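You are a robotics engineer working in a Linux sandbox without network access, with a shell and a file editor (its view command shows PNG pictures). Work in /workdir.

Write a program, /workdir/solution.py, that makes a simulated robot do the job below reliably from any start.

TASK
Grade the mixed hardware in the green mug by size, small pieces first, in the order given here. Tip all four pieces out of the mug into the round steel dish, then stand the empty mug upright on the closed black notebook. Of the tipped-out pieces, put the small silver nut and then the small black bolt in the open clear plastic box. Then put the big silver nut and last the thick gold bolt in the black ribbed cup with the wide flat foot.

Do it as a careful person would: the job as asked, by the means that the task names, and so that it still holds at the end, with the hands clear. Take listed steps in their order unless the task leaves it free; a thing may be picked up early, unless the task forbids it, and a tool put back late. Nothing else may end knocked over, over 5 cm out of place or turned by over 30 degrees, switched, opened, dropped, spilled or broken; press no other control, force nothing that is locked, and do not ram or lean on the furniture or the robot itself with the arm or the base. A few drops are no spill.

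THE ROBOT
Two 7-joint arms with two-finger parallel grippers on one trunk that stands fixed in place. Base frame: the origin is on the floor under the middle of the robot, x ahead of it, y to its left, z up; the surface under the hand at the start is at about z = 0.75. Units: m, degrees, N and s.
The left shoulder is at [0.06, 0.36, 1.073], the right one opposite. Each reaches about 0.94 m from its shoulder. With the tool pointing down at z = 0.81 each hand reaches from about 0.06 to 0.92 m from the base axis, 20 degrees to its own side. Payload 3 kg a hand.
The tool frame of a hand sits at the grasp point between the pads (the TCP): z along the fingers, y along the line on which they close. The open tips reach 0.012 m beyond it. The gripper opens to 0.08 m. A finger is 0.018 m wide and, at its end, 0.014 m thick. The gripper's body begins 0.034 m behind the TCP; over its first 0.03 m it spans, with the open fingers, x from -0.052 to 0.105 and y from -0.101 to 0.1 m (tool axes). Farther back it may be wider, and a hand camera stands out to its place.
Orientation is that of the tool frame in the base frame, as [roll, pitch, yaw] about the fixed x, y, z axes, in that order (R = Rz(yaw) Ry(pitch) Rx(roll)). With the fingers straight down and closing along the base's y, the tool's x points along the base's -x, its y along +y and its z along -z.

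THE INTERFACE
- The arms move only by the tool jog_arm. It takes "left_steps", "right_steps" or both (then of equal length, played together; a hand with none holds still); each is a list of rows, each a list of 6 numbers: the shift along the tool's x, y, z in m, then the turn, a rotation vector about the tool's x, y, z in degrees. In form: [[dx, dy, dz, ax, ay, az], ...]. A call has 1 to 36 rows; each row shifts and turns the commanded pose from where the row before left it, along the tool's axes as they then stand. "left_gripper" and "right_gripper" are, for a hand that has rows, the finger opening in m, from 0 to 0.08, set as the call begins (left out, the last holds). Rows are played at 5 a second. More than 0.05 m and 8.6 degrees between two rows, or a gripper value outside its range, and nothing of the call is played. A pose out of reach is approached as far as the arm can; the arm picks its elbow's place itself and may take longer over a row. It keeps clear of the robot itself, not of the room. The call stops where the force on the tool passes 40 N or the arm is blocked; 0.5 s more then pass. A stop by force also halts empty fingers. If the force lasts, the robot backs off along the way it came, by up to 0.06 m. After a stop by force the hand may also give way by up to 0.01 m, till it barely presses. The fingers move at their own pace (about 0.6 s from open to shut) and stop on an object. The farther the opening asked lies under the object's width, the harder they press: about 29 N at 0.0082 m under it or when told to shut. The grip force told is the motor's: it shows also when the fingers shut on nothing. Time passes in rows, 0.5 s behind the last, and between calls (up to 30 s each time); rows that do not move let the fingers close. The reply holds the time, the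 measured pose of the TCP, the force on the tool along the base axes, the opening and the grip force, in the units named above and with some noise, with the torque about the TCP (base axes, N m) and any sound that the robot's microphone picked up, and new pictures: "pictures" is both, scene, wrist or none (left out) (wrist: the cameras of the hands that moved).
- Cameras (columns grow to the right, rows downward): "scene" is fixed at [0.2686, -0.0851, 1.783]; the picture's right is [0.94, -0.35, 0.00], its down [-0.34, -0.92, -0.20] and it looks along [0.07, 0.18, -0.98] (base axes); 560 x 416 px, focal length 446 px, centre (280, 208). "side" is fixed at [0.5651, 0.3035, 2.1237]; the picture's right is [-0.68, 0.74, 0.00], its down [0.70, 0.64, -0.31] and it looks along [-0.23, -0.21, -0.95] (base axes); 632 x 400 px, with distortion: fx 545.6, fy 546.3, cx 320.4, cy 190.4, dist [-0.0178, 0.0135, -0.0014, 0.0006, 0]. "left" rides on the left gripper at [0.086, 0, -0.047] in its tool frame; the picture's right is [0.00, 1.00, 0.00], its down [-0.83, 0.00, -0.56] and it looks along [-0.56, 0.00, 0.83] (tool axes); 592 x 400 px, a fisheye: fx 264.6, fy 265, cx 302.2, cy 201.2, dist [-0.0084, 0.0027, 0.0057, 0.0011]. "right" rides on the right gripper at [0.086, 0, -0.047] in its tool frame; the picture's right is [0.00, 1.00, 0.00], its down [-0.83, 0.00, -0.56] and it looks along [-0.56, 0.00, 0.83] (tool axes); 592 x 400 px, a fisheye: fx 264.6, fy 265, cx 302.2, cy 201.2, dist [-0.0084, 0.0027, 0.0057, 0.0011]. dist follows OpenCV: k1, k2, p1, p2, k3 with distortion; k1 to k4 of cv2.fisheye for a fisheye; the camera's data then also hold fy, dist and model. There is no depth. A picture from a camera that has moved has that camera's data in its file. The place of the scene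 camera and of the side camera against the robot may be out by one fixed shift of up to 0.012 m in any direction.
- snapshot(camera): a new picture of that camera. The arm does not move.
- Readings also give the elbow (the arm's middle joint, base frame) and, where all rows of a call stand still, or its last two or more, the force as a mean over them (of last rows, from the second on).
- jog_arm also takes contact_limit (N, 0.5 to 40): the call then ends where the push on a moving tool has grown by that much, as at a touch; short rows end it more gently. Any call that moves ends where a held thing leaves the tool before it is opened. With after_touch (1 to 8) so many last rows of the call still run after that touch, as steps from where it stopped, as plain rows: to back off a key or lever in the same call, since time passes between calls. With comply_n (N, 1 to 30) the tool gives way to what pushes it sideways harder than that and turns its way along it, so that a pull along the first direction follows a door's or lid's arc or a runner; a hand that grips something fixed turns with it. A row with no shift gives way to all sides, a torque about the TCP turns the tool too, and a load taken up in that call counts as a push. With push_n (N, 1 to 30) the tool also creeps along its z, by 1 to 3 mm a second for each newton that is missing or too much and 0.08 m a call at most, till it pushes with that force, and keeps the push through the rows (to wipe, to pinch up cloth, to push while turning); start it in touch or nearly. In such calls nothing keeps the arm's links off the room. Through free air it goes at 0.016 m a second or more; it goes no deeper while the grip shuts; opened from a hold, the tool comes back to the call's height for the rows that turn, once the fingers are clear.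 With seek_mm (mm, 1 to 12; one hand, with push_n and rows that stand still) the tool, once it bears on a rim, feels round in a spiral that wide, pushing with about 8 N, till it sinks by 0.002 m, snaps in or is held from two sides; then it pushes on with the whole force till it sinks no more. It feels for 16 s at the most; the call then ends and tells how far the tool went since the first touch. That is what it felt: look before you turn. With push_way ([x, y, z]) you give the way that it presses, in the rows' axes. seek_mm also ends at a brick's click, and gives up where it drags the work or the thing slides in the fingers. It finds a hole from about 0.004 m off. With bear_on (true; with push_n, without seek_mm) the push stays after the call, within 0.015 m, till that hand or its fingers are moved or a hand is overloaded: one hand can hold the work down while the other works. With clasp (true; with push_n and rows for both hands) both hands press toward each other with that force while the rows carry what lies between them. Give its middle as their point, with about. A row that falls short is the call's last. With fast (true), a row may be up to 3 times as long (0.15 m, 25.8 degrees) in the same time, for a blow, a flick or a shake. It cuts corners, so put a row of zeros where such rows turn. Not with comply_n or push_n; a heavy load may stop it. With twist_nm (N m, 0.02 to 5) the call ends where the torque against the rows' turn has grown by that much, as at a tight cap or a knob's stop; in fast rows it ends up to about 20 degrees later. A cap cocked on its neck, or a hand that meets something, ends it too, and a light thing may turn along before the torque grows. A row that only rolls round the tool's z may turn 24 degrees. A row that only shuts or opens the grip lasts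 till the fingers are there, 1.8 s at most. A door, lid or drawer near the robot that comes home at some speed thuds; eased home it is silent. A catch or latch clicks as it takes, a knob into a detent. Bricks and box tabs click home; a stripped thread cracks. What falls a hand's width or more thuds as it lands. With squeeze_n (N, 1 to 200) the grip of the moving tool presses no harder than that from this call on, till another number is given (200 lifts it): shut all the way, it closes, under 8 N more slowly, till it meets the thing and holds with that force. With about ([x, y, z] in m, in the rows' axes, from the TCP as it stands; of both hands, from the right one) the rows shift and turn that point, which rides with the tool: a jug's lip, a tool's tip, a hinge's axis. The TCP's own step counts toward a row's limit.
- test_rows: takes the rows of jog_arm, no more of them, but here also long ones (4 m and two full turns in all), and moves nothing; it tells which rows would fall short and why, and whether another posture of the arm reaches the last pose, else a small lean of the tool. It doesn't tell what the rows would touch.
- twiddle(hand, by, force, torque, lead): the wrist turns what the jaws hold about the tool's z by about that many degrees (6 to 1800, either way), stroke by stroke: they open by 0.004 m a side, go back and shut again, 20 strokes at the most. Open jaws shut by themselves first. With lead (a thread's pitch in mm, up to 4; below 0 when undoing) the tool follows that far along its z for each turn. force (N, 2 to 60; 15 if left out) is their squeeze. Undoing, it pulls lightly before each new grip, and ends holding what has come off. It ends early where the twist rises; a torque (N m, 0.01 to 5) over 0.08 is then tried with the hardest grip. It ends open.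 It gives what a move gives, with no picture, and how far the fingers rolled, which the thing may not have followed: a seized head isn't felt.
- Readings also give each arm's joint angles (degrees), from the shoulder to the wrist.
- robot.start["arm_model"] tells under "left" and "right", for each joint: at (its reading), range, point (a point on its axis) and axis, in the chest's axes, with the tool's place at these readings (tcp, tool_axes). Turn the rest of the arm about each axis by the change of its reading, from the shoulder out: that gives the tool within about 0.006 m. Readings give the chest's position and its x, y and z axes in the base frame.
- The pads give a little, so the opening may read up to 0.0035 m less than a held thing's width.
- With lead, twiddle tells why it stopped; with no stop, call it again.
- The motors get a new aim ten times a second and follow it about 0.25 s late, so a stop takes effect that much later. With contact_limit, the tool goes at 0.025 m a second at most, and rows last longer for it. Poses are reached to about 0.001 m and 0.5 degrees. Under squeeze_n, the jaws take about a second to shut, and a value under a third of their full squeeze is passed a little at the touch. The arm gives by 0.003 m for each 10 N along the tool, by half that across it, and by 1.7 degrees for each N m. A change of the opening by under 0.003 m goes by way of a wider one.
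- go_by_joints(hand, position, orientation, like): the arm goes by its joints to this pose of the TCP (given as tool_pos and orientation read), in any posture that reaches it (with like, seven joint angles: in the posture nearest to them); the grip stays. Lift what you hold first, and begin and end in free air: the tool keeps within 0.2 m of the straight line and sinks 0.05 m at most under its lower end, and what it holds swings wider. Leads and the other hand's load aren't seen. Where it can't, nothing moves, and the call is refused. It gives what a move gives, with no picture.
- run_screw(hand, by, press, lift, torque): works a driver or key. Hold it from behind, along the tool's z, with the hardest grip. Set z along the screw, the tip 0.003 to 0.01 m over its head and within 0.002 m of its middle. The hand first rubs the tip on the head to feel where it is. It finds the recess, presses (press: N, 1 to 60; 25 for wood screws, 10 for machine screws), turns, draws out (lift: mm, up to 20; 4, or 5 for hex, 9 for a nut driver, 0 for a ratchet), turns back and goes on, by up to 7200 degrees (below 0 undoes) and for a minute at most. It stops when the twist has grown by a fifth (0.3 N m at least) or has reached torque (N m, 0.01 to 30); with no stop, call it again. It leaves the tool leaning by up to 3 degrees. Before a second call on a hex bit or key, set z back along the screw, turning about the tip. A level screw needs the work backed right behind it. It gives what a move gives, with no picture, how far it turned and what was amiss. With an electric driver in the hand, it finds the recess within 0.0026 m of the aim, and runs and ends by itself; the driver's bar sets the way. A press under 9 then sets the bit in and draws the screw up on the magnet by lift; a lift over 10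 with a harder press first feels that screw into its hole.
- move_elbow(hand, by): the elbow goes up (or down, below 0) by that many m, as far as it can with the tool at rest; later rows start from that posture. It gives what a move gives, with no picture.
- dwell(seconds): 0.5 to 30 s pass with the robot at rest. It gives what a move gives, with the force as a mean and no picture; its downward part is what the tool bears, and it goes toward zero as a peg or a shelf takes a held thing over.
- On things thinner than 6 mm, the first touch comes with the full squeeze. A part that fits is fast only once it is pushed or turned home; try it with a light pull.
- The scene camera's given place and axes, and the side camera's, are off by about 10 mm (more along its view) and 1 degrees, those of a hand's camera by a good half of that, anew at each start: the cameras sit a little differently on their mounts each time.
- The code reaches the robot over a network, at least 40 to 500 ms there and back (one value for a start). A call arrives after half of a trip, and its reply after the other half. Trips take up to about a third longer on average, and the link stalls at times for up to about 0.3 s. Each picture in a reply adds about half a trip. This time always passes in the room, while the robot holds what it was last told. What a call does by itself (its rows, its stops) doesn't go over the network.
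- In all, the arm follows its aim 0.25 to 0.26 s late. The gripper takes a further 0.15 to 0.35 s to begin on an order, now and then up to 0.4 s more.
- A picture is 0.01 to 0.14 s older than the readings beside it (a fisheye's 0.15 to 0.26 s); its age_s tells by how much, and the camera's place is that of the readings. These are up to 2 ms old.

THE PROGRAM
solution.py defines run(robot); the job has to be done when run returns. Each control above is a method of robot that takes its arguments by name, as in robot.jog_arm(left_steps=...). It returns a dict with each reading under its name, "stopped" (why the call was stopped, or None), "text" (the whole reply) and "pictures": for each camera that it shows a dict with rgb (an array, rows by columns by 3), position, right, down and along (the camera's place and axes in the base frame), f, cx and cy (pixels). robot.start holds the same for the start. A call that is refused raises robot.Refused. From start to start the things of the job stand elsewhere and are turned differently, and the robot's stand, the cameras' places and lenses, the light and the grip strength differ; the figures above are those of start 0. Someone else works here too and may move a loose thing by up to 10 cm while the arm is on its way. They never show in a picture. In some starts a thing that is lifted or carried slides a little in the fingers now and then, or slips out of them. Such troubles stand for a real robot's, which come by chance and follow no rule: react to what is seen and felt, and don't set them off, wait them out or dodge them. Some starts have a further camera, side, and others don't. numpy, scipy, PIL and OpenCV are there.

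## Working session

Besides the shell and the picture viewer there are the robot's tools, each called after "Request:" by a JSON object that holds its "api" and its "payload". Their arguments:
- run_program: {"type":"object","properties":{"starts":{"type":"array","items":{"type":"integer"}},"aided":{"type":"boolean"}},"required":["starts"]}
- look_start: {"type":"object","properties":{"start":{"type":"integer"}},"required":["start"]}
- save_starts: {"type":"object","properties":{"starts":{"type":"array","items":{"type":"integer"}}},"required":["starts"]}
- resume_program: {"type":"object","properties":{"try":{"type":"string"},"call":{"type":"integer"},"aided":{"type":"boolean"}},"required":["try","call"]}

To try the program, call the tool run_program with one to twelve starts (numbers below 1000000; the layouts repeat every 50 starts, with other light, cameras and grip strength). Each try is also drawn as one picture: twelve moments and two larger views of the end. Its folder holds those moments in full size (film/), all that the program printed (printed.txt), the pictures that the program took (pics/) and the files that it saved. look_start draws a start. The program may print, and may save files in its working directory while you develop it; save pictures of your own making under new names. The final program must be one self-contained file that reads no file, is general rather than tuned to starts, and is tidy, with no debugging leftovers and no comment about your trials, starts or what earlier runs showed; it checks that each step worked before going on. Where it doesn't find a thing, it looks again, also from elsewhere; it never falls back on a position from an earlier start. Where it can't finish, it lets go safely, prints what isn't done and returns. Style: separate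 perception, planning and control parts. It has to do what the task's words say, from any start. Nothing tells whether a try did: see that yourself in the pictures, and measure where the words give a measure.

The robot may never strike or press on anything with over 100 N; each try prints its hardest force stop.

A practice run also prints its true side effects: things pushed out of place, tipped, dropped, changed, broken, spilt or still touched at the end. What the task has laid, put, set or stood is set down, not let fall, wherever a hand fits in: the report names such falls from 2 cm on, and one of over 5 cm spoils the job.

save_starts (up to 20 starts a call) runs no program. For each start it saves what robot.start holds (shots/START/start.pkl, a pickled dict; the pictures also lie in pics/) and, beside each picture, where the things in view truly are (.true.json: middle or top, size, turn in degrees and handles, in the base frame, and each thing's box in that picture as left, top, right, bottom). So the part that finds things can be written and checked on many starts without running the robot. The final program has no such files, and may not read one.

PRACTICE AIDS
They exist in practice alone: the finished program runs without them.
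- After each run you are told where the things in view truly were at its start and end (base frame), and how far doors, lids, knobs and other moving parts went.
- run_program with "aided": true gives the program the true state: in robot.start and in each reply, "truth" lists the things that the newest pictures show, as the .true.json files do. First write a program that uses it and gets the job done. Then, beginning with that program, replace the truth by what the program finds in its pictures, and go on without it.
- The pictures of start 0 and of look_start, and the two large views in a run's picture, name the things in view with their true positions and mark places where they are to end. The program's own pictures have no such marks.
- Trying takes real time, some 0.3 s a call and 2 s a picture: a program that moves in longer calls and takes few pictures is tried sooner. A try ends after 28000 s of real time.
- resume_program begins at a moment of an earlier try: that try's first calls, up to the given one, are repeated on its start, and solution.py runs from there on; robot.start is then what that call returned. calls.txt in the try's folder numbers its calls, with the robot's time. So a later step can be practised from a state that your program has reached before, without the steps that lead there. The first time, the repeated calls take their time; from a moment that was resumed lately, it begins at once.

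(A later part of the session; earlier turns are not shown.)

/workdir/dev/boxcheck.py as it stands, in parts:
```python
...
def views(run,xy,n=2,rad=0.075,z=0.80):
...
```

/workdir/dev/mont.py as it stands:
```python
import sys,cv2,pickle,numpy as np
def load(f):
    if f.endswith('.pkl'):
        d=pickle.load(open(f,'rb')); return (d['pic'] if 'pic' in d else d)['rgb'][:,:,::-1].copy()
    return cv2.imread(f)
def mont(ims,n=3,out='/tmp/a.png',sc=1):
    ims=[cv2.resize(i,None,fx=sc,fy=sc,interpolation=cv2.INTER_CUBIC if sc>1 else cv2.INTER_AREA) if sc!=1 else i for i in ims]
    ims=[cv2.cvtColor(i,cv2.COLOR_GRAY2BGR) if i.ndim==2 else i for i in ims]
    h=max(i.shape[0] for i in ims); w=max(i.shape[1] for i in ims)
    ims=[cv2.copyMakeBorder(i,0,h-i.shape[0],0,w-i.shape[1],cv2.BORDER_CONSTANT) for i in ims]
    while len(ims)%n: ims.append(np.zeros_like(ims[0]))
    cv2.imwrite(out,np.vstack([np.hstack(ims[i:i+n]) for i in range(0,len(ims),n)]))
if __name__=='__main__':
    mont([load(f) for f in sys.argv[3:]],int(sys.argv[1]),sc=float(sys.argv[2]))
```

Request:
{"api": "run_program", "payload": {"starts": [600,604,608,613,619,623,627,632,636,639,644,649], "aided": false}}

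```text
start 600: the program ran to its end; ended at 482 s after 133 calls; force stops 0; side effects: none; picture: runs/046_start600/film.png
truly, at the start (base frame, m): mug middle [0.4, -0.198, 0.797], turned -90.0 degrees; steel parts dish middle [0.37, 0.024, 0.771], turned 33.0 degrees; notebook middle [0.592, -0.081, 0.756], turned -1.0 degrees; spares box middle [0.363, 0.316, 0.78], turned 57.0 degrees; short five-millimetre bolt middle [0.381, -0.189, 0.76], turned -85.0 degrees; ten-millimetre nut middle [0.396, -0.162, 0.761], turned -90.0 degrees; ribbed end cap middle [0.54, 0.079, 0.762], turned -100.0 degrees; short eight-millimetre bolt middle [0.421, -0.184, 0.762], turned -90.0 degrees; vented controller lid middle [0.609, 0.328, 0.784], turned -61.0 degrees; black controller box middle [0.616, 0.331, 0.766], turned -69.0 degrees; yellow bolt middle [0.565, -0.24, 0.768], turned -78.0 degrees; big silver bolt middle [0.6, -0.3, 0.771], turned -78.0 degrees; yellow nut middle [0.565, -0.24, 0.764], turned -78.0 degrees; big silver nut middle [0.6, -0.3, 0.765], turned -78.0 degrees; small black pot middle [0.889, 0.123, 0.767], turned -90.0 degrees; green circuit board middle [0.68, -0.4, 0.76], turned -82.0 degrees
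truly, at the end (base frame, m): mug middle [0.582, -0.083, 0.81], turned -132.0 degrees; steel parts dish middle [0.371, 0.034, 0.771], turned 21.0 degrees; notebook middle [0.592, -0.081, 0.756], turned -1.0 degrees; six-millimetre nut middle [0.378, 0.333, 0.756], turned 97.0 degrees; spares box middle [0.363, 0.316, 0.78], turned 57.0 degrees; short five-millimetre bolt middle [0.356, 0.31, 0.757], turned -48.0 degrees; ten-millimetre nut middle [0.542, 0.079, 0.762], turned 117.0 degrees; ribbed end cap middle [0.544, 0.081, 0.762], turned -97.0 degrees; short eight-millimetre bolt middle [0.551, 0.09, 0.759], turned 124.0 degrees; soldering iron middle [0.694, -0.515, 0.793], turned -90.0 degrees; vented controller lid middle [0.609, 0.328, 0.784], turned -61.0 degrees; soldering iron cord middle [0.631, -0.601, 0.757]; black controller box middle [0.616, 0.331, 0.766], turned -69.0 degrees; big silver bolt middle [0.6, -0.3, 0.771], turned -78.0 degrees; big silver nut middle [0.6, -0.3, 0.765], turned -78.0 degrees
truly, parts that move: controller power button slides from 0 (shut) to 2 (open) mm: -0 at the start, -0 to -0 on the way, -0 at the end
the mug does not stand empty on the notebook: the mug has turned in the fingers; trying again

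start 604: the program ran to its end; ended at 391 s after 104 calls; force stops 0; side effects: none; picture: runs/046_start604/film.png
truly, at the start (base frame, m): mug middle [0.35, -0.198, 0.797], turned -90.0 degrees; steel parts dish middle [0.403, 0.142, 0.771], turned -82.0 degrees; notebook middle [0.582, -0.081, 0.756], turned -171.0 degrees; spares box middle [0.372, 0.341, 0.78], turned 75.0 degrees; short five-millimetre bolt middle [0.331, -0.189, 0.76], turned -85.0 degrees; ten-millimetre nut middle [0.346, -0.162, 0.761], turned -90.0 degrees; ribbed end cap middle [0.584, 0.192, 0.762], turned -22.0 degrees; short eight-millimetre bolt middle [0.371, -0.184, 0.762], turned -90.0 degrees; big silver bolt middle [0.55, -0.3, 0.771], turned -78.0 degrees; big silver nut middle [0.55, -0.3, 0.765], turned -78.0 degrees; green circuit board middle [0.63, -0.4, 0.76], turned -82.0 degrees; yellow bolt middle [0.515, -0.24, 0.768], turned -78.0 degrees; yellow nut middle [0.515, -0.24, 0.764], turned -78.0 degrees; soldering iron middle [0.644, -0.515, 0.793], turned -90.0 degrees; solder reel middle [0.765, -0.44, 0.762], turned -80.0 degrees; soldering iron rest middle [0.65, -0.515, 0.778], turned -90.0 degrees
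truly, at the end (base frame, m): mug middle [0.571, -0.093, 0.81], turned -132.0 degrees; steel parts dish middle [0.403, 0.142, 0.771], turned -82.0 degrees; notebook middle [0.582, -0.081, 0.756], turned -171.0 degrees; spares box middle [0.372, 0.341, 0.78], turned 75.0 degrees; short five-millimetre bolt middle [0.336, 0.318, 0.757], turned 74.0 degrees; ten-millimetre nut middle [0.584, 0.192, 0.758], turned 102.0 degrees; ribbed end cap middle [0.584, 0.192, 0.762], turned -22.0 degrees; short eight-millimetre bolt middle [0.584, 0.19, 0.766], turned 163.0 degrees; soldering iron middle [0.644, -0.515, 0.793], turned -90.0 degrees; vented controller lid middle [0.559, 0.328, 0.784], turned -61.0 degrees; soldering iron cord middle [0.581, -0.601, 0.757]; black controller box middle [0.566, 0.331, 0.766], turned -69.0 degrees; big silver bolt middle [0.55, -0.3, 0.771], turned -78.0 degrees; big silver nut middle [0.55, -0.3, 0.765], turned -78.0 degrees; green circuit board middle [0.63, -0.4, 0.76], turned -82.0 degrees; long six-millimetre bolt middle [0.646, 0.512, 0.754], turned 110.0 degrees
truly, parts that move: controller power button slides from 0 (shut) to 2 (open) mm: -0 at the start, -0 to -0 on the way, -0 at the end

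start 608: the program ran to its end; ended at 514 s after 142 calls; force stops 0; side effects: none; picture: runs/046_start608/film.png
truly, at the start (base frame, m): mug middle [0.4, -0.198, 0.797], turned -90.0 degrees; steel parts dish middle [0.335, 0.067, 0.771], turned -73.0 degrees; notebook middle [0.582, -0.017, 0.756], turned -65.0 degrees; spares box middle [0.394, 0.461, 0.78], turned 55.0 degrees; short five-millimetre bolt middle [0.381, -0.189, 0.76], turned -85.0 degrees; ten-millimetre nut middle [0.396, -0.162, 0.761], turned -90.0 degrees; ribbed end cap middle [0.641, 0.194, 0.762], turned 108.0 degrees; short eight-millimetre bolt middle [0.421, -0.184, 0.762], turned -90.0 degrees; vented controller lid middle [0.609, 0.328, 0.784], turned -61.0 degrees; yellow bolt middle [0.565, -0.24, 0.768], turned -78.0 degrees; yellow nut middle [0.565, -0.24, 0.764], turned -78.0 degrees; black controller box middle [0.616, 0.331, 0.766], turned -69.0 degrees; big silver bolt middle [0.6, -0.3, 0.771], turned -78.0 degrees; big silver nut middle [0.6, -0.3, 0.765], turned -78.0 degrees; green circuit board middle [0.68, -0.4, 0.76], turned -82.0 degrees; soldering iron middle [0.694, -0.515, 0.793], turned -90.0 degrees
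truly, at the end (base frame, m): mug middle [0.577, -0.03, 0.81], turned -117.0 degrees; steel parts dish middle [0.335, 0.067, 0.771], turned -73.0 degrees; notebook middle [0.582, -0.017, 0.756], turned -65.0 degrees; spares box middle [0.394, 0.461, 0.78], turned 55.0 degrees; ten-millimetre nut middle [0.642, 0.195, 0.758], turned 44.0 degrees; ribbed end cap middle [0.641, 0.194, 0.762], turned 108.0 degrees; short eight-millimetre bolt middle [0.643, 0.195, 0.766], turned 180.0 degrees; soldering iron middle [0.694, -0.515, 0.793], turned -90.0 degrees; vented controller lid middle [0.609, 0.328, 0.784], turned -61.0 degrees; soldering iron cord middle [0.631, -0.601, 0.757]; black controller box middle [0.616, 0.331, 0.766], turned -69.0 degrees; big silver bolt middle [0.6, -0.3, 0.771], turned -78.0 degrees; big silver nut middle [0.6, -0.3, 0.765], turned -78.0 degrees
truly, parts that move: controller power button slides from 0 (shut) to 2 (open) mm: -0 at the start, -0 to -0 on the way, -0 at the end
the big silver nut is not in the black cup: the fingers have missed the big silver nut; trying again

start 613: the program ran to its end; ended at 514 s after 132 calls; force stops 0; side effects: none; picture: runs/046_start613/film.png
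truly, at the start (base frame, m): mug middle [0.35, -0.248, 0.797], turned -90.0 degrees; steel parts dish middle [0.287, -0.001, 0.771], turned 179.0 degrees; notebook middle [0.586, -0.102, 0.756], turned 5.0 degrees; spares box middle [0.38, 0.212, 0.78], turned -107.0 degrees; short five-millimetre bolt middle [0.331, -0.239, 0.76], turned -85.0 degrees; ten-millimetre nut middle [0.346, -0.212, 0.761], turned -90.0 degrees; ribbed end cap middle [0.737, 0.151, 0.762], turned 89.0 degrees; big silver bolt middle [0.55, -0.35, 0.771], turned -78.0 degrees; big silver nut middle [0.55, -0.35, 0.765], turned -78.0 degrees; yellow bolt middle [0.515, -0.29, 0.768], turned -78.0 degrees; soldering iron middle [0.644, -0.565, 0.793], turned -90.0 degrees; green circuit board middle [0.63, -0.45, 0.76], turned -82.0 degrees
truly, at the end (base frame, m): mug middle [0.574, -0.115, 0.81], turned -133.0 degrees; steel parts dish middle [0.287, -0.001, 0.771], turned 179.0 degrees; notebook middle [0.586, -0.102, 0.756], turned 5.0 degrees; spares box middle [0.38, 0.212, 0.78], turned -107.0 degrees; ten-millimetre nut middle [0.752, 0.149, 0.762], turned 163.0 degrees; ribbed end cap middle [0.739, 0.15, 0.762], turned 89.0 degrees; short eight-millimetre bolt middle [0.736, 0.151, 0.759], turned -107.0 degrees; soldering iron middle [0.644, -0.565, 0.793], turned -90.0 degrees; big silver bolt middle [0.55, -0.35, 0.771], turned -78.0 degrees; big silver nut middle [0.55, -0.35, 0.765], turned -78.0 degrees; controller power button middle [0.528, 0.31, 0.768], slid to -0.0 (shut 0.0, open 0.002); yellow bolt middle [0.515, -0.29, 0.768], turned -78.0 degrees; yellow nut middle [0.515, -0.29, 0.764], turned -78.0 degrees; green circuit board middle [0.63, -0.45, 0.76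], turned -82.0 degrees; soldering iron cord middle [0.581, -0.651, 0.757]; vented controller lid middle [0.559, 0.278, 0.784], turned -61.0 degrees
truly, parts that move: controller power button slides from 0 (shut) to 2 (open) mm: -0 at the start, -0 to -0 on the way, -0 at the end; touch pad slides from 0 (shut) to 1 (open) mm: -0 at the start, -0 to -0 on the way, -0 at the end

start 619: the program ran to its end; ended at 426 s after 117 calls; force stops 0; side effects: none; picture: runs/046_start619/film.png
truly, at the start (base frame, m): mug middle [0.35, -0.248, 0.797], turned -90.0 degrees; steel parts dish middle [0.303, -0.065, 0.771], turned -15.0 degrees; notebook middle [0.602, -0.118, 0.756], turned 177.0 degrees; spares box middle [0.329, 0.296, 0.78], turned 61.0 degrees; ten-millimetre nut middle [0.346, -0.212, 0.761], turned -90.0 degrees; ribbed end cap middle [0.509, 0.075, 0.762], turned 80.0 degrees; short eight-millimetre bolt middle [0.371, -0.234, 0.762], turned -90.0 degrees; soldering iron middle [0.644, -0.565, 0.793], turned -90.0 degrees; big silver bolt middle [0.55, -0.35, 0.771], turned -78.0 degrees; big silver nut middle [0.55, -0.35, 0.765], turned -78.0 degrees; green circuit board middle [0.63, -0.45, 0.76], turned -82.0 degrees; yellow bolt middle [0.515, -0.29, 0.768], turned -78.0 degrees; yellow nut middle [0.515, -0.29, 0.764], turned -78.0 degrees; soldering iron rest middle [0.65, -0.565, 0.778], turned -90.0 degrees; soldering iron cord middle [0.581, -0.651, 0.757]; solder reel middle [0.765, -0.49, 0.762], turned -80.0 degrees
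truly, at the end (base frame, m): mug middle [0.59, -0.131, 0.81], turned -134.0 degrees; steel parts dish middle [0.303, -0.065, 0.771], turned -15.0 degrees; notebook middle [0.602, -0.118, 0.756], turned 177.0 degrees; six-millimetre nut middle [0.323, 0.314, 0.756], turned -12.0 degrees; spares box middle [0.329, 0.296, 0.78], turned 61.0 degrees; short five-millimetre bolt middle [0.314, 0.274, 0.757], turned -4.0 degrees; ten-millimetre nut middle [0.511, 0.073, 0.758], turned 147.0 degrees; ribbed end cap middle [0.509, 0.075, 0.762], turned 80.0 degrees; short eight-millimetre bolt middle [0.508, 0.073, 0.766], turned 178.0 degrees; soldering iron middle [0.644, -0.565, 0.793], turned -90.0 degrees; big silver bolt middle [0.55, -0.35, 0.771], turned -78.0 degrees; big silver nut middle [0.55, -0.35, 0.765], turned -78.0 degrees; yellow bolt middle [0.515, -0.29, 0.768], turned -78.0 degrees; yellow nut middle [0.515, -0.29, 0.764], turned -78.0 degrees; green circuit board middle [0.63, -0.45, 0.76], turned -82.0 degrees; soldering iron cord middle [0.581, -0.651, 0.757]
truly, parts that move: touch pad slides from 0 (shut) to 1 (open) mm: -0 at the start, -0 to -0 on the way, -0 at the end; controller power button slides from 0 (shut) to 2 (open) mm: -0 at the start, -0 to -0 on the way, -0 at the end

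start 623: the program ran to its end; ended at 445 s after 118 calls; force stops 0; side effects: none; picture: runs/046_start623/film.png
truly, at the start (base frame, m): mug middle [0.35, -0.248, 0.797], turned -90.0 degrees; steel parts dish middle [0.36, -0.084, 0.771], turned -178.0 degrees; notebook middle [0.575, -0.111, 0.756], turned 99.0 degrees; spares box middle [0.312, 0.312, 0.78], turned -166.0 degrees; ten-millimetre nut middle [0.346, -0.212, 0.761], turned -90.0 degrees; ribbed end cap middle [0.535, 0.094, 0.762], turned 0.0 degrees; short eight-millimetre bolt middle [0.371, -0.234, 0.762], turned -90.0 degrees; vented controller lid middle [0.559, 0.278, 0.784], turned -61.0 degrees; big silver bolt middle [0.55, -0.35, 0.771], turned -78.0 degrees; big silver nut middle [0.55, -0.35, 0.765], turned -78.0 degrees; yellow bolt middle [0.515, -0.29, 0.768], turned -78.0 degrees; yellow nut middle [0.515, -0.29, 0.764], turned -78.0 degrees; black controller box middle [0.566, 0.281, 0.766], turned -69.0 degrees; soldering iron middle [0.644, -0.565, 0.793], turned -90.0 degrees; green circuit board middle [0.63, -0.45, 0.76], turned -82.0 degrees
truly, at the end (base frame, m): mug middle [0.565, -0.124, 0.81], turned -134.0 degrees; steel parts dish middle [0.36, -0.084, 0.771], turned -178.0 degrees; notebook middle [0.575, -0.111, 0.756], turned 98.0 degrees; six-millimetre nut middle [0.299, 0.329, 0.756], turned 144.0 degrees; spares box middle [0.312, 0.312, 0.78], turned -166.0 degrees; short five-millimetre bolt middle [0.342, 0.322, 0.757], turned -174.0 degrees; ten-millimetre nut middle [0.535, 0.093, 0.758], turned 176.0 degrees; ribbed end cap middle [0.535, 0.094, 0.762], turned 0.0 degrees; short eight-millimetre bolt middle [0.536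, 0.096, 0.766], turned -14.0 degrees; soldering iron middle [0.644, -0.565, 0.793], turned -90.0 degrees; big silver bolt middle [0.55, -0.35, 0.771], turned -78.0 degrees; big silver nut middle [0.55, -0.35, 0.765], turned -78.0 degrees; yellow bolt middle [0.515, -0.29, 0.768], turned -78.0 degrees; yellow nut middle [0.515, -0.29, 0.764], turned -78.0 degrees; green circuit board middle [0.63, -0.45, 0.76], turned -82.0 degrees; soldering iron cord middle [0.581, -0.651, 0.757]
truly, parts that move: controller power button slides from 0 (shut) to 2 (open) mm: -0 at the start, -0 to -0 on the way, -0 at the end; touch pad slides from 0 (shut) to 1 (open) mm: -0 at the start, -0 to -0 on the way, -0 at the end

start 627: the program ran to its end; ended at 424 s after 117 calls; force stops 0; side effects: none; picture: runs/046_start627/film.png
truly, at the start (base frame, m): mug middle [0.35, -0.198, 0.797], turned -90.0 degrees; steel parts dish middle [0.324, -0.038, 0.771], turned -85.0 degrees; notebook middle [0.588, -0.06, 0.756], turned 12.0 degrees; spares box middle [0.36, 0.234, 0.78], turned -108.0 degrees; short five-millimetre bolt middle [0.331, -0.189, 0.76], turned -85.0 degrees; ten-millimetre nut middle [0.346, -0.162, 0.761], turned -90.0 degrees; ribbed end cap middle [0.727, 0.204, 0.762], turned 97.0 degrees; short eight-millimetre bolt middle [0.371, -0.184, 0.762], turned -90.0 degrees; big silver bolt middle [0.55, -0.3, 0.771], turned -78.0 degrees; big silver nut middle [0.55, -0.3, 0.765], turned -78.0 degrees; yellow bolt middle [0.515, -0.24, 0.768], turned -78.0 degrees; yellow nut middle [0.515, -0.24, 0.764], turned -78.0 degrees; green circuit board middle [0.63, -0.4, 0.76], turned -82.0 degrees; soldering iron middle [0.644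, -0.515, 0.793], turned -90.0 degrees; soldering iron rest middle [0.65, -0.515, 0.778], turned -90.0 degrees; vented controller lid middle [0.559, 0.328, 0.784], turned -61.0 degrees
truly, at the end (base frame, m): mug middle [0.58, -0.07, 0.81], turned -128.0 degrees; steel parts dish middle [0.326, -0.036, 0.771], turned -85.0 degrees; notebook middle [0.588, -0.06, 0.756], turned 12.0 degrees; spares box middle [0.36, 0.234, 0.78], turned -108.0 degrees; short five-millimetre bolt middle [0.368, 0.258, 0.757], turned 71.0 degrees; ten-millimetre nut middle [0.728, 0.206, 0.758], turned -13.0 degrees; ribbed end cap middle [0.728, 0.204, 0.762], turned 97.0 degrees; short eight-millimetre bolt middle [0.735, 0.205, 0.767], turned -179.0 degrees; soldering iron middle [0.644, -0.515, 0.793], turned -90.0 degrees; vented controller lid middle [0.559, 0.328, 0.784], turned -61.0 degrees; soldering iron cord middle [0.581, -0.601, 0.757]; black controller box middle [0.566, 0.331, 0.766], turned -69.0 degrees; big silver bolt middle [0.55, -0.3, 0.771], turned -78.0 degrees; big silver nut middle [0.55, -0.3, 0.765], turned -78.0 degrees; green circuit board middle [0.63, -0.4, 0.76], turned -82.0 degrees; soldering iron rest middle [0.65, -0.515, 0.778], turned -90.0 degrees
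truly, parts that move: controller power button slides from 0 (shut) to 2 (open) mm: -0 at the start, -0 to -0 on the way, -0 at the end

start 632: the program ran to its end; ended at 486 s after 118 calls; force stops 0; side effects: none; picture: runs/046_start632/film.png
truly, at the start (base frame, m): mug middle [0.35, -0.248, 0.797], turned -90.0 degrees; steel parts dish middle [0.327, -0.008, 0.771], turned 73.0 degrees; notebook middle [0.556, -0.179, 0.756], turned -86.0 degrees; spares box middle [0.339, 0.309, 0.78], turned 52.0 degrees; short five-millimetre bolt middle [0.331, -0.239, 0.76], turned -85.0 degrees; ten-millimetre nut middle [0.346, -0.212, 0.761], turned -90.0 degrees; ribbed end cap middle [0.791, -0.034, 0.762], turned 113.0 degrees; short eight-millimetre bolt middle [0.371, -0.234, 0.762], turned -90.0 degrees; vented controller lid middle [0.559, 0.278, 0.784], turned -61.0 degrees; big silver bolt middle [0.55, -0.35, 0.771], turned -78.0 degrees; big silver nut middle [0.55, -0.35, 0.765], turned -78.0 degrees; black controller box middle [0.566, 0.281, 0.766], turned -69.0 degrees; soldering iron middle [0.644, -0.565, 0.793], turned -90.0 degrees; yellow bolt middle [0.515, -0.29, 0.768], turned -78.0 degrees; yellow nut middle [0.515, -0.29, 0.764], turned -78.0 degrees; small black pot middle [0.839, 0.073, 0.767], turned -90.0 degrees
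truly, at the end (base frame, m): mug middle [0.544, -0.194, 0.81], turned -135.0 degrees; steel parts dish middle [0.327, -0.007, 0.771], turned 72.0 degrees; notebook middle [0.556, -0.179, 0.756], turned -86.0 degrees; spares box middle [0.339, 0.309, 0.78], turned 52.0 degrees; short five-millimetre bolt middle [0.319, 0.318, 0.757], turned -101.0 degrees; ten-millimetre nut middle [0.793, -0.032, 0.762], turned 46.0 degrees; ribbed end cap middle [0.791, -0.034, 0.762], turned 113.0 degrees; short eight-millimetre bolt middle [0.799, -0.042, 0.759], turned 17.0 degrees; soldering iron middle [0.644, -0.565, 0.793], turned -90.0 degrees; big silver bolt middle [0.55, -0.35, 0.771], turned -78.0 degrees; big silver nut middle [0.55, -0.35, 0.765], turned -78.0 degrees; yellow bolt middle [0.515, -0.29, 0.768], turned -78.0 degrees; yellow nut middle [0.515, -0.29, 0.764], turned -78.0 degrees; green circuit board middle [0.63, -0.45, 0.76], turned -82.0 degrees; soldering iron cord middle [0.581, -0.651, 0.757]; vented controller lid middle [0.559, 0.278, 0.784], turned -61.0 degrees
truly, parts that move: controller power button slides from 0 (shut) to 2 (open) mm: -0 at the start, -0 to -0 on the way, -0 at the end; touch pad slides from 0 (shut) to 1 (open) mm: -0 at the start, -0 to -0 on the way, -0 at the end; space key slides from 0 (shut) to 1 (open) mm: -0 at the start, -0 to -0 on the way, -0 at the end; ctrl key slides from 0 (shut) to 1 (open) mm: -0 at the start, -0 to -0 on the way, -0 at the end

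start 636: the program ran to its end; ended at 383 s after 102 calls; force stops 0; side effects: none; picture: runs/046_start636/film.png
truly, at the start (base frame, m): mug middle [0.4, -0.198, 0.797], turned -90.0 degrees; steel parts dish middle [0.382, -0.033, 0.771], turned 165.0 degrees; notebook middle [0.635, -0.105, 0.756], turned 102.0 degrees; spares box middle [0.335, 0.362, 0.78], turned 156.0 degrees; short five-millimetre bolt middle [0.381, -0.189, 0.76], turned -85.0 degrees; ten-millimetre nut middle [0.396, -0.162, 0.761], turned -90.0 degrees; ribbed end cap middle [0.782, 0.139, 0.762], turned 85.0 degrees; short eight-millimetre bolt middle [0.421, -0.184, 0.762], turned -90.0 degrees; yellow bolt middle [0.565, -0.24, 0.768], turned -78.0 degrees; yellow nut middle [0.565, -0.24, 0.764], turned -78.0 degrees; big silver bolt middle [0.6, -0.3, 0.771], turned -78.0 degrees; big silver nut middle [0.6, -0.3, 0.765], turned -78.0 degrees; vented controller lid middle [0.609, 0.328, 0.784], turned -61.0 degrees; black controller box middle [0.616, 0.331, 0.766], turned -69.0 degrees; small black pot middle [0.89, 0.123, 0.767], turned -90.0 degrees; green circuit board middle [0.68, -0.4, 0.76], turned -82.0 degrees
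truly, at the end (base frame, m): mug middle [0.625, -0.115, 0.81], turned -137.0 degrees; steel parts dish middle [0.378, -0.035, 0.771], turned 169.0 degrees; notebook middle [0.635, -0.105, 0.756], turned 102.0 degrees; spares box middle [0.335, 0.362, 0.78], turned 156.0 degrees; ten-millimetre nut middle [0.782, 0.138, 0.762], turned 165.0 degrees; ribbed end cap middle [0.782, 0.139, 0.762], turned 85.0 degrees; short eight-millimetre bolt middle [0.777, 0.151, 0.759], turned -163.0 degrees; soldering iron middle [0.694, -0.515, 0.793], turned -90.0 degrees; vented controller lid middle [0.609, 0.328, 0.784], turned -61.0 degrees; soldering iron cord middle [0.631, -0.601, 0.757]; black controller box middle [0.616, 0.331, 0.766], turned -69.0 degrees; big silver bolt middle [0.6, -0.3, 0.771], turned -78.0 degrees; big silver nut middle [0.6, -0.3, 0.765], turned -78.0 degrees
truly, parts that move: touch pad slides from 0 (shut) to 1 (open) mm: -0 at the start, -0 to -0 on the way, -0 at the end; controller power button slides from 0 (shut) to 2 (open) mm: -0 at the start, -0 to -0 on the way, -0 at the end; ctrl key slides from 0 (shut) to 1 (open) mm: -0 at the start, -0 to -0 on the way, -0 at the end

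start 639: the program ran to its end; ended at 459 s after 117 calls; force stops 0; side effects: none; picture: runs/046_start639/film.png
truly, at the start (base frame, m): mug middle [0.35, -0.248, 0.797], turned -90.0 degrees; steel parts dish middle [0.338, -0.027, 0.771], turned 111.0 degrees; notebook middle [0.608, -0.15, 0.756], turned -6.0 degrees; spares box middle [0.379, 0.392, 0.78], turned -21.0 degrees; short five-millimetre bolt middle [0.331, -0.239, 0.76], turned -85.0 degrees; ten-millimetre nut middle [0.346, -0.212, 0.761], turned -90.0 degrees; ribbed end cap middle [0.497, 0.068, 0.762], turned 101.0 degrees; short eight-millimetre bolt middle [0.371, -0.234, 0.762], turned -90.0 degrees; yellow bolt middle [0.515, -0.29, 0.768], turned -78.0 degrees; yellow nut middle [0.515, -0.29, 0.764], turned -78.0 degrees; big silver bolt middle [0.55, -0.35, 0.771], turned -78.0 degrees; big silver nut middle [0.55, -0.35, 0.765], turned -78.0 degrees; green circuit board middle [0.63, -0.45, 0.76], turned -82.0 degrees; soldering iron middle [0.644, -0.565, 0.793], turned -90.0 degrees; vented controller lid middle [0.559, 0.278, 0.784], turned -61.0 degrees; black controller box middle [0.566, 0.281, 0.766], turned -69.0 degrees
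truly, at the end (base frame, m): mug middle [0.599, -0.161, 0.81], turned -135.0 degrees; steel parts dish middle [0.338, -0.027, 0.771], turned 112.0 degrees; notebook middle [0.608, -0.15, 0.756], turned -6.0 degrees; six-millimetre nut middle [0.39, 0.386, 0.756], turned 94.0 degrees; spares box middle [0.379, 0.392, 0.78], turned -21.0 degrees; short five-millimetre bolt middle [0.351, 0.406, 0.757], turned 136.0 degrees; ten-millimetre nut middle [0.497, 0.068, 0.758], turned 147.0 degrees; ribbed end cap middle [0.497, 0.068, 0.762], turned 101.0 degrees; short eight-millimetre bolt middle [0.499, 0.069, 0.766], turned 146.0 degrees; soldering iron middle [0.644, -0.565, 0.793], turned -90.0 degrees; big silver bolt middle [0.55, -0.35, 0.771], turned -78.0 degrees; big silver nut middle [0.55, -0.35, 0.765], turned -78.0 degrees; yellow bolt middle [0.515, -0.29, 0.768], turned -78.0 degrees; yellow nut middle [0.515, -0.29, 0.764], turned -78.0 degrees; green circuit board middle [0.63, -0.45, 0.76], turned -82.0 degrees; soldering iron cord middle [0.581, -0.651, 0.757]
truly, parts that move: touch pad slides from 0 (shut) to 1 (open) mm: -0 at the start, -0 to -0 on the way, -0 at the end; controller power button slides from 0 (shut) to 2 (open) mm: -0 at the start, -0 to -0 on the way, -0 at the end

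start 644: the program ran to its end; ended at 399 s after 103 calls; force stops 0; side effects: none; picture: runs/046_start644/film.png
truly, at the start (base frame, m): mug middle [0.35, -0.198, 0.797], turned -90.0 degrees; steel parts dish middle [0.314, 0.046, 0.771], turned -56.0 degrees; notebook middle [0.602, -0.046, 0.756], turned -153.0 degrees; six-millimetre nut middle [0.348, -0.198, 0.759], turned -90.0 degrees; spares box middle [0.309, 0.488, 0.78], turned -165.0 degrees; short five-millimetre bolt middle [0.331, -0.189, 0.76], turned -85.0 degrees; ten-millimetre nut middle [0.346, -0.162, 0.761], turned -90.0 degrees; ribbed end cap middle [0.61, 0.201, 0.762], turned -148.0 degrees; short eight-millimetre bolt middle [0.371, -0.184, 0.762], turned -90.0 degrees; yellow bolt middle [0.515, -0.24, 0.768], turned -78.0 degrees; yellow nut middle [0.515, -0.24, 0.764], turned -78.0 degrees; big silver bolt middle [0.55, -0.3, 0.771], turned -78.0 degrees; big silver nut middle [0.55, -0.3, 0.765], turned -78.0 degrees; vented controller lid middle [0.559, 0.328, 0.784], turned -61.0 degrees; black controller box middle [0.566, 0.331, 0.766], turned -69.0 degrees; green circuit board middle [0.63, -0.4, 0.76], turned -82.0 degrees
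truly, at the end (base frame, m): mug middle [0.592, -0.056, 0.81], turned -126.0 degrees; steel parts dish middle [0.314, 0.046, 0.771], turned -56.0 degrees; notebook middle [0.602, -0.046, 0.756], turned -153.0 degrees; spares box middle [0.309, 0.488, 0.78], turned -165.0 degrees; ten-millimetre nut middle [0.608, 0.215, 0.758], turned -134.0 degrees; ribbed end cap middle [0.61, 0.201, 0.762], turned -148.0 degrees; short eight-millimetre bolt middle [0.61, 0.201, 0.759], turned -14.0 degrees; soldering iron middle [0.644, -0.515, 0.793], turned -90.0 degrees; vented controller lid middle [0.559, 0.328, 0.784], turned -61.0 degrees; soldering iron cord middle [0.581, -0.601, 0.757]; black controller box middle [0.566, 0.331, 0.766], turned -69.0 degrees; big silver bolt middle [0.55, -0.3, 0.771], turned -78.0 degrees; big silver nut middle [0.55, -0.3, 0.765], turned -78.0 degrees; green circuit board middle [0.63, -0.4, 0.76], turned -82.0 degrees; long six-millimetre bolt middle [0.646, 0.512, 0.754], turned 110.0 degrees; soldering iron rest middle [0.65, -0.515, 0.778], turned -90.0 degrees
truly, parts that move: touch pad slides from 0 (shut) to 1 (open) mm: -0 at the start, -0 to -0 on the way, -0 at the end; controller power button slides from 0 (shut) to 2 (open) mm: -0 at the start, -0 to -0 on the way, -0 at the end

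start 649: the program ran to its end; ended at 374 s after 103 calls; force stops 0; side effects: none; picture: runs/046_start649/film.png
truly, at the start (base frame, m): mug middle [0.35, -0.248, 0.797], turned -90.0 degrees; steel parts dish middle [0.366, 0.164, 0.771], turned 153.0 degrees; notebook middle [0.59, -0.146, 0.756], turned -99.0 degrees; spares box middle [0.304, 0.393, 0.78], turned -68.0 degrees; short five-millimetre bolt middle [0.331, -0.239, 0.76], turned -85.0 degrees; ten-millimetre nut middle [0.346, -0.212, 0.761], turned -90.0 degrees; ribbed end cap middle [0.629, 0.02, 0.762], turned 121.0 degrees; short eight-millimetre bolt middle [0.371, -0.234, 0.762], turned -90.0 degrees; vented controller lid middle [0.559, 0.278, 0.784], turned -61.0 degrees; black controller box middle [0.566, 0.281, 0.766], turned -69.0 degrees; big silver bolt middle [0.55, -0.35, 0.771], turned -78.0 degrees; big silver nut middle [0.55, -0.35, 0.765], turned -78.0 degrees; soldering iron middle [0.644, -0.565, 0.793], turned -90.0 degrees; green circuit board middle [0.63, -0.45, 0.76], turned -82.0 degrees; yellow bolt middle [0.515, -0.29, 0.768], turned -78.0 degrees; yellow nut middle [0.515, -0.29, 0.764], turned -78.0 degrees
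truly, at the end (base frame, m): mug middle [0.584, -0.155, 0.81], turned -136.0 degrees; steel parts dish middle [0.366, 0.164, 0.771], turned 153.0 degrees; notebook middle [0.59, -0.146, 0.756], turned -99.0 degrees; spares box middle [0.304, 0.393, 0.78], turned -68.0 degrees; short five-millimetre bolt middle [0.325, 0.405, 0.757], turned -44.0 degrees; ten-millimetre nut middle [0.63, 0.018, 0.758], turned 44.0 degrees; ribbed end cap middle [0.629, 0.02, 0.762], turned 121.0 degrees; short eight-millimetre bolt middle [0.63, 0.02, 0.766], turned 103.0 degrees; soldering iron middle [0.644, -0.565, 0.793], turned -90.0 degrees; big silver bolt middle [0.55, -0.35, 0.771], turned -78.0 degrees; big silver nut middle [0.55, -0.35, 0.765], turned -78.0 degrees; yellow bolt middle [0.515, -0.29, 0.768], turned -78.0 degrees; yellow nut middle [0.515, -0.29, 0.764], turned -78.0 degrees; green circuit board middle [0.63, -0.45, 0.76], turned -82.0 degrees; soldering iron cord middle [0.581, -0.651, 0.757]; vented controller lid middle [0.559, 0.278, 0.784], turned -61.0 degrees
truly, parts that move: controller power button slides from 0 (shut) to 2 (open) mm: -0 at the start, -0 to -0 on the way, -0 at the end
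```

```bash
cd /workdir
python3 - <<'E'
import sys; sys.path.insert(0,'dev')
from boxcheck import *
B={600:(.363,.316),604:(.372,.341),608:(.394,.461),613:(.38,.212),619:(.329,.296),623:(.312,.312),627:(.36,.234),632:(.339,.309),636:(.335,.362),639:(.379,.392),644:(.309,.488),649:(.304,.393)}
ims=[]
for s,xy in B.items(): ims+=views(f'046_start{s}',xy,n=1)
mont(ims,4)
E
```

```text
(no output)
```

View /tmp/a.png

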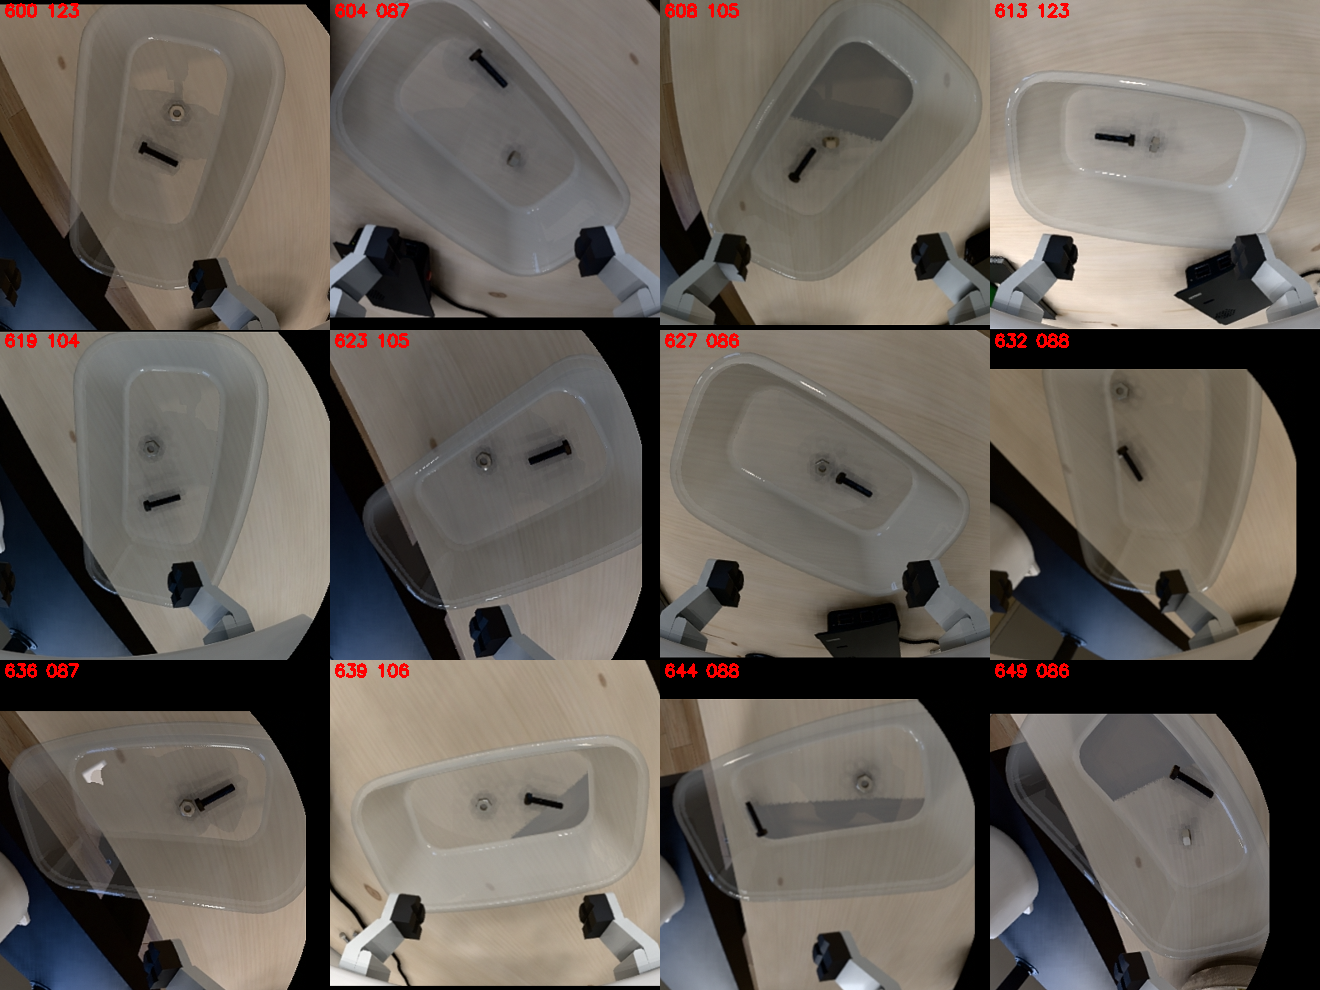

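```bash
cd /workdir; python3 - <<'E'
import sys; sys.path.insert(0,'dev')
from boxcheck import *
B={604:(.372,.341),608:(.394,.461),613:(.38,.212),649:(.304,.393)}
ims=[]
for s,xy in B.items():
    for im in views(f'046_start{s}',xy,n=2):
        c=cv2.resize(im[95:235,95:235],(260,260),interpolation=cv2.INTER_CUBIC); cv2.putText(c,str(s),(4,16),0,0.55,(0,0,255),2); ims.append(c)
mont(ims,4)
E
md5sum solution.py runs/046_start649/solution.py /tmp/final_046.py; grep -nE "open\(|pickle|truth|import " solution.py | grep -v "hand.open\|def open"
```

```text
517c5485f2e6d5a16cc0e626fd82b3b4  solution.py
517c5485f2e6d5a16cc0e626fd82b3b4  runs/046_start649/solution.py
517c5485f2e6d5a16cc0e626fd82b3b4  /tmp/final_046.py
2:import functools
3:import itertools
4:import operator
5:from dataclasses import dataclass
7:import cv2
8:import numpy as np
9:from scipy.optimize import least_squares
10:from scipy.spatial.transform import Rotation
```

View /tmp/a.png

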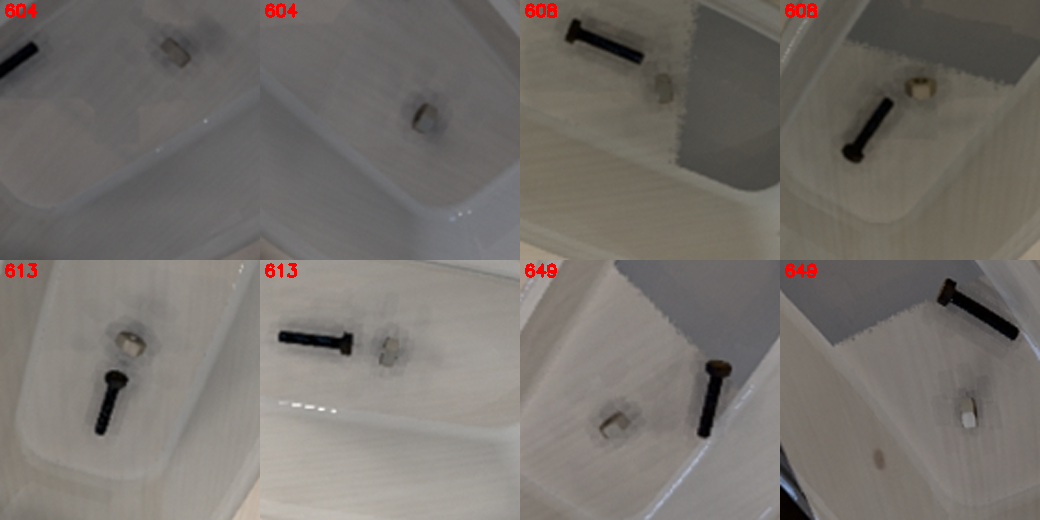

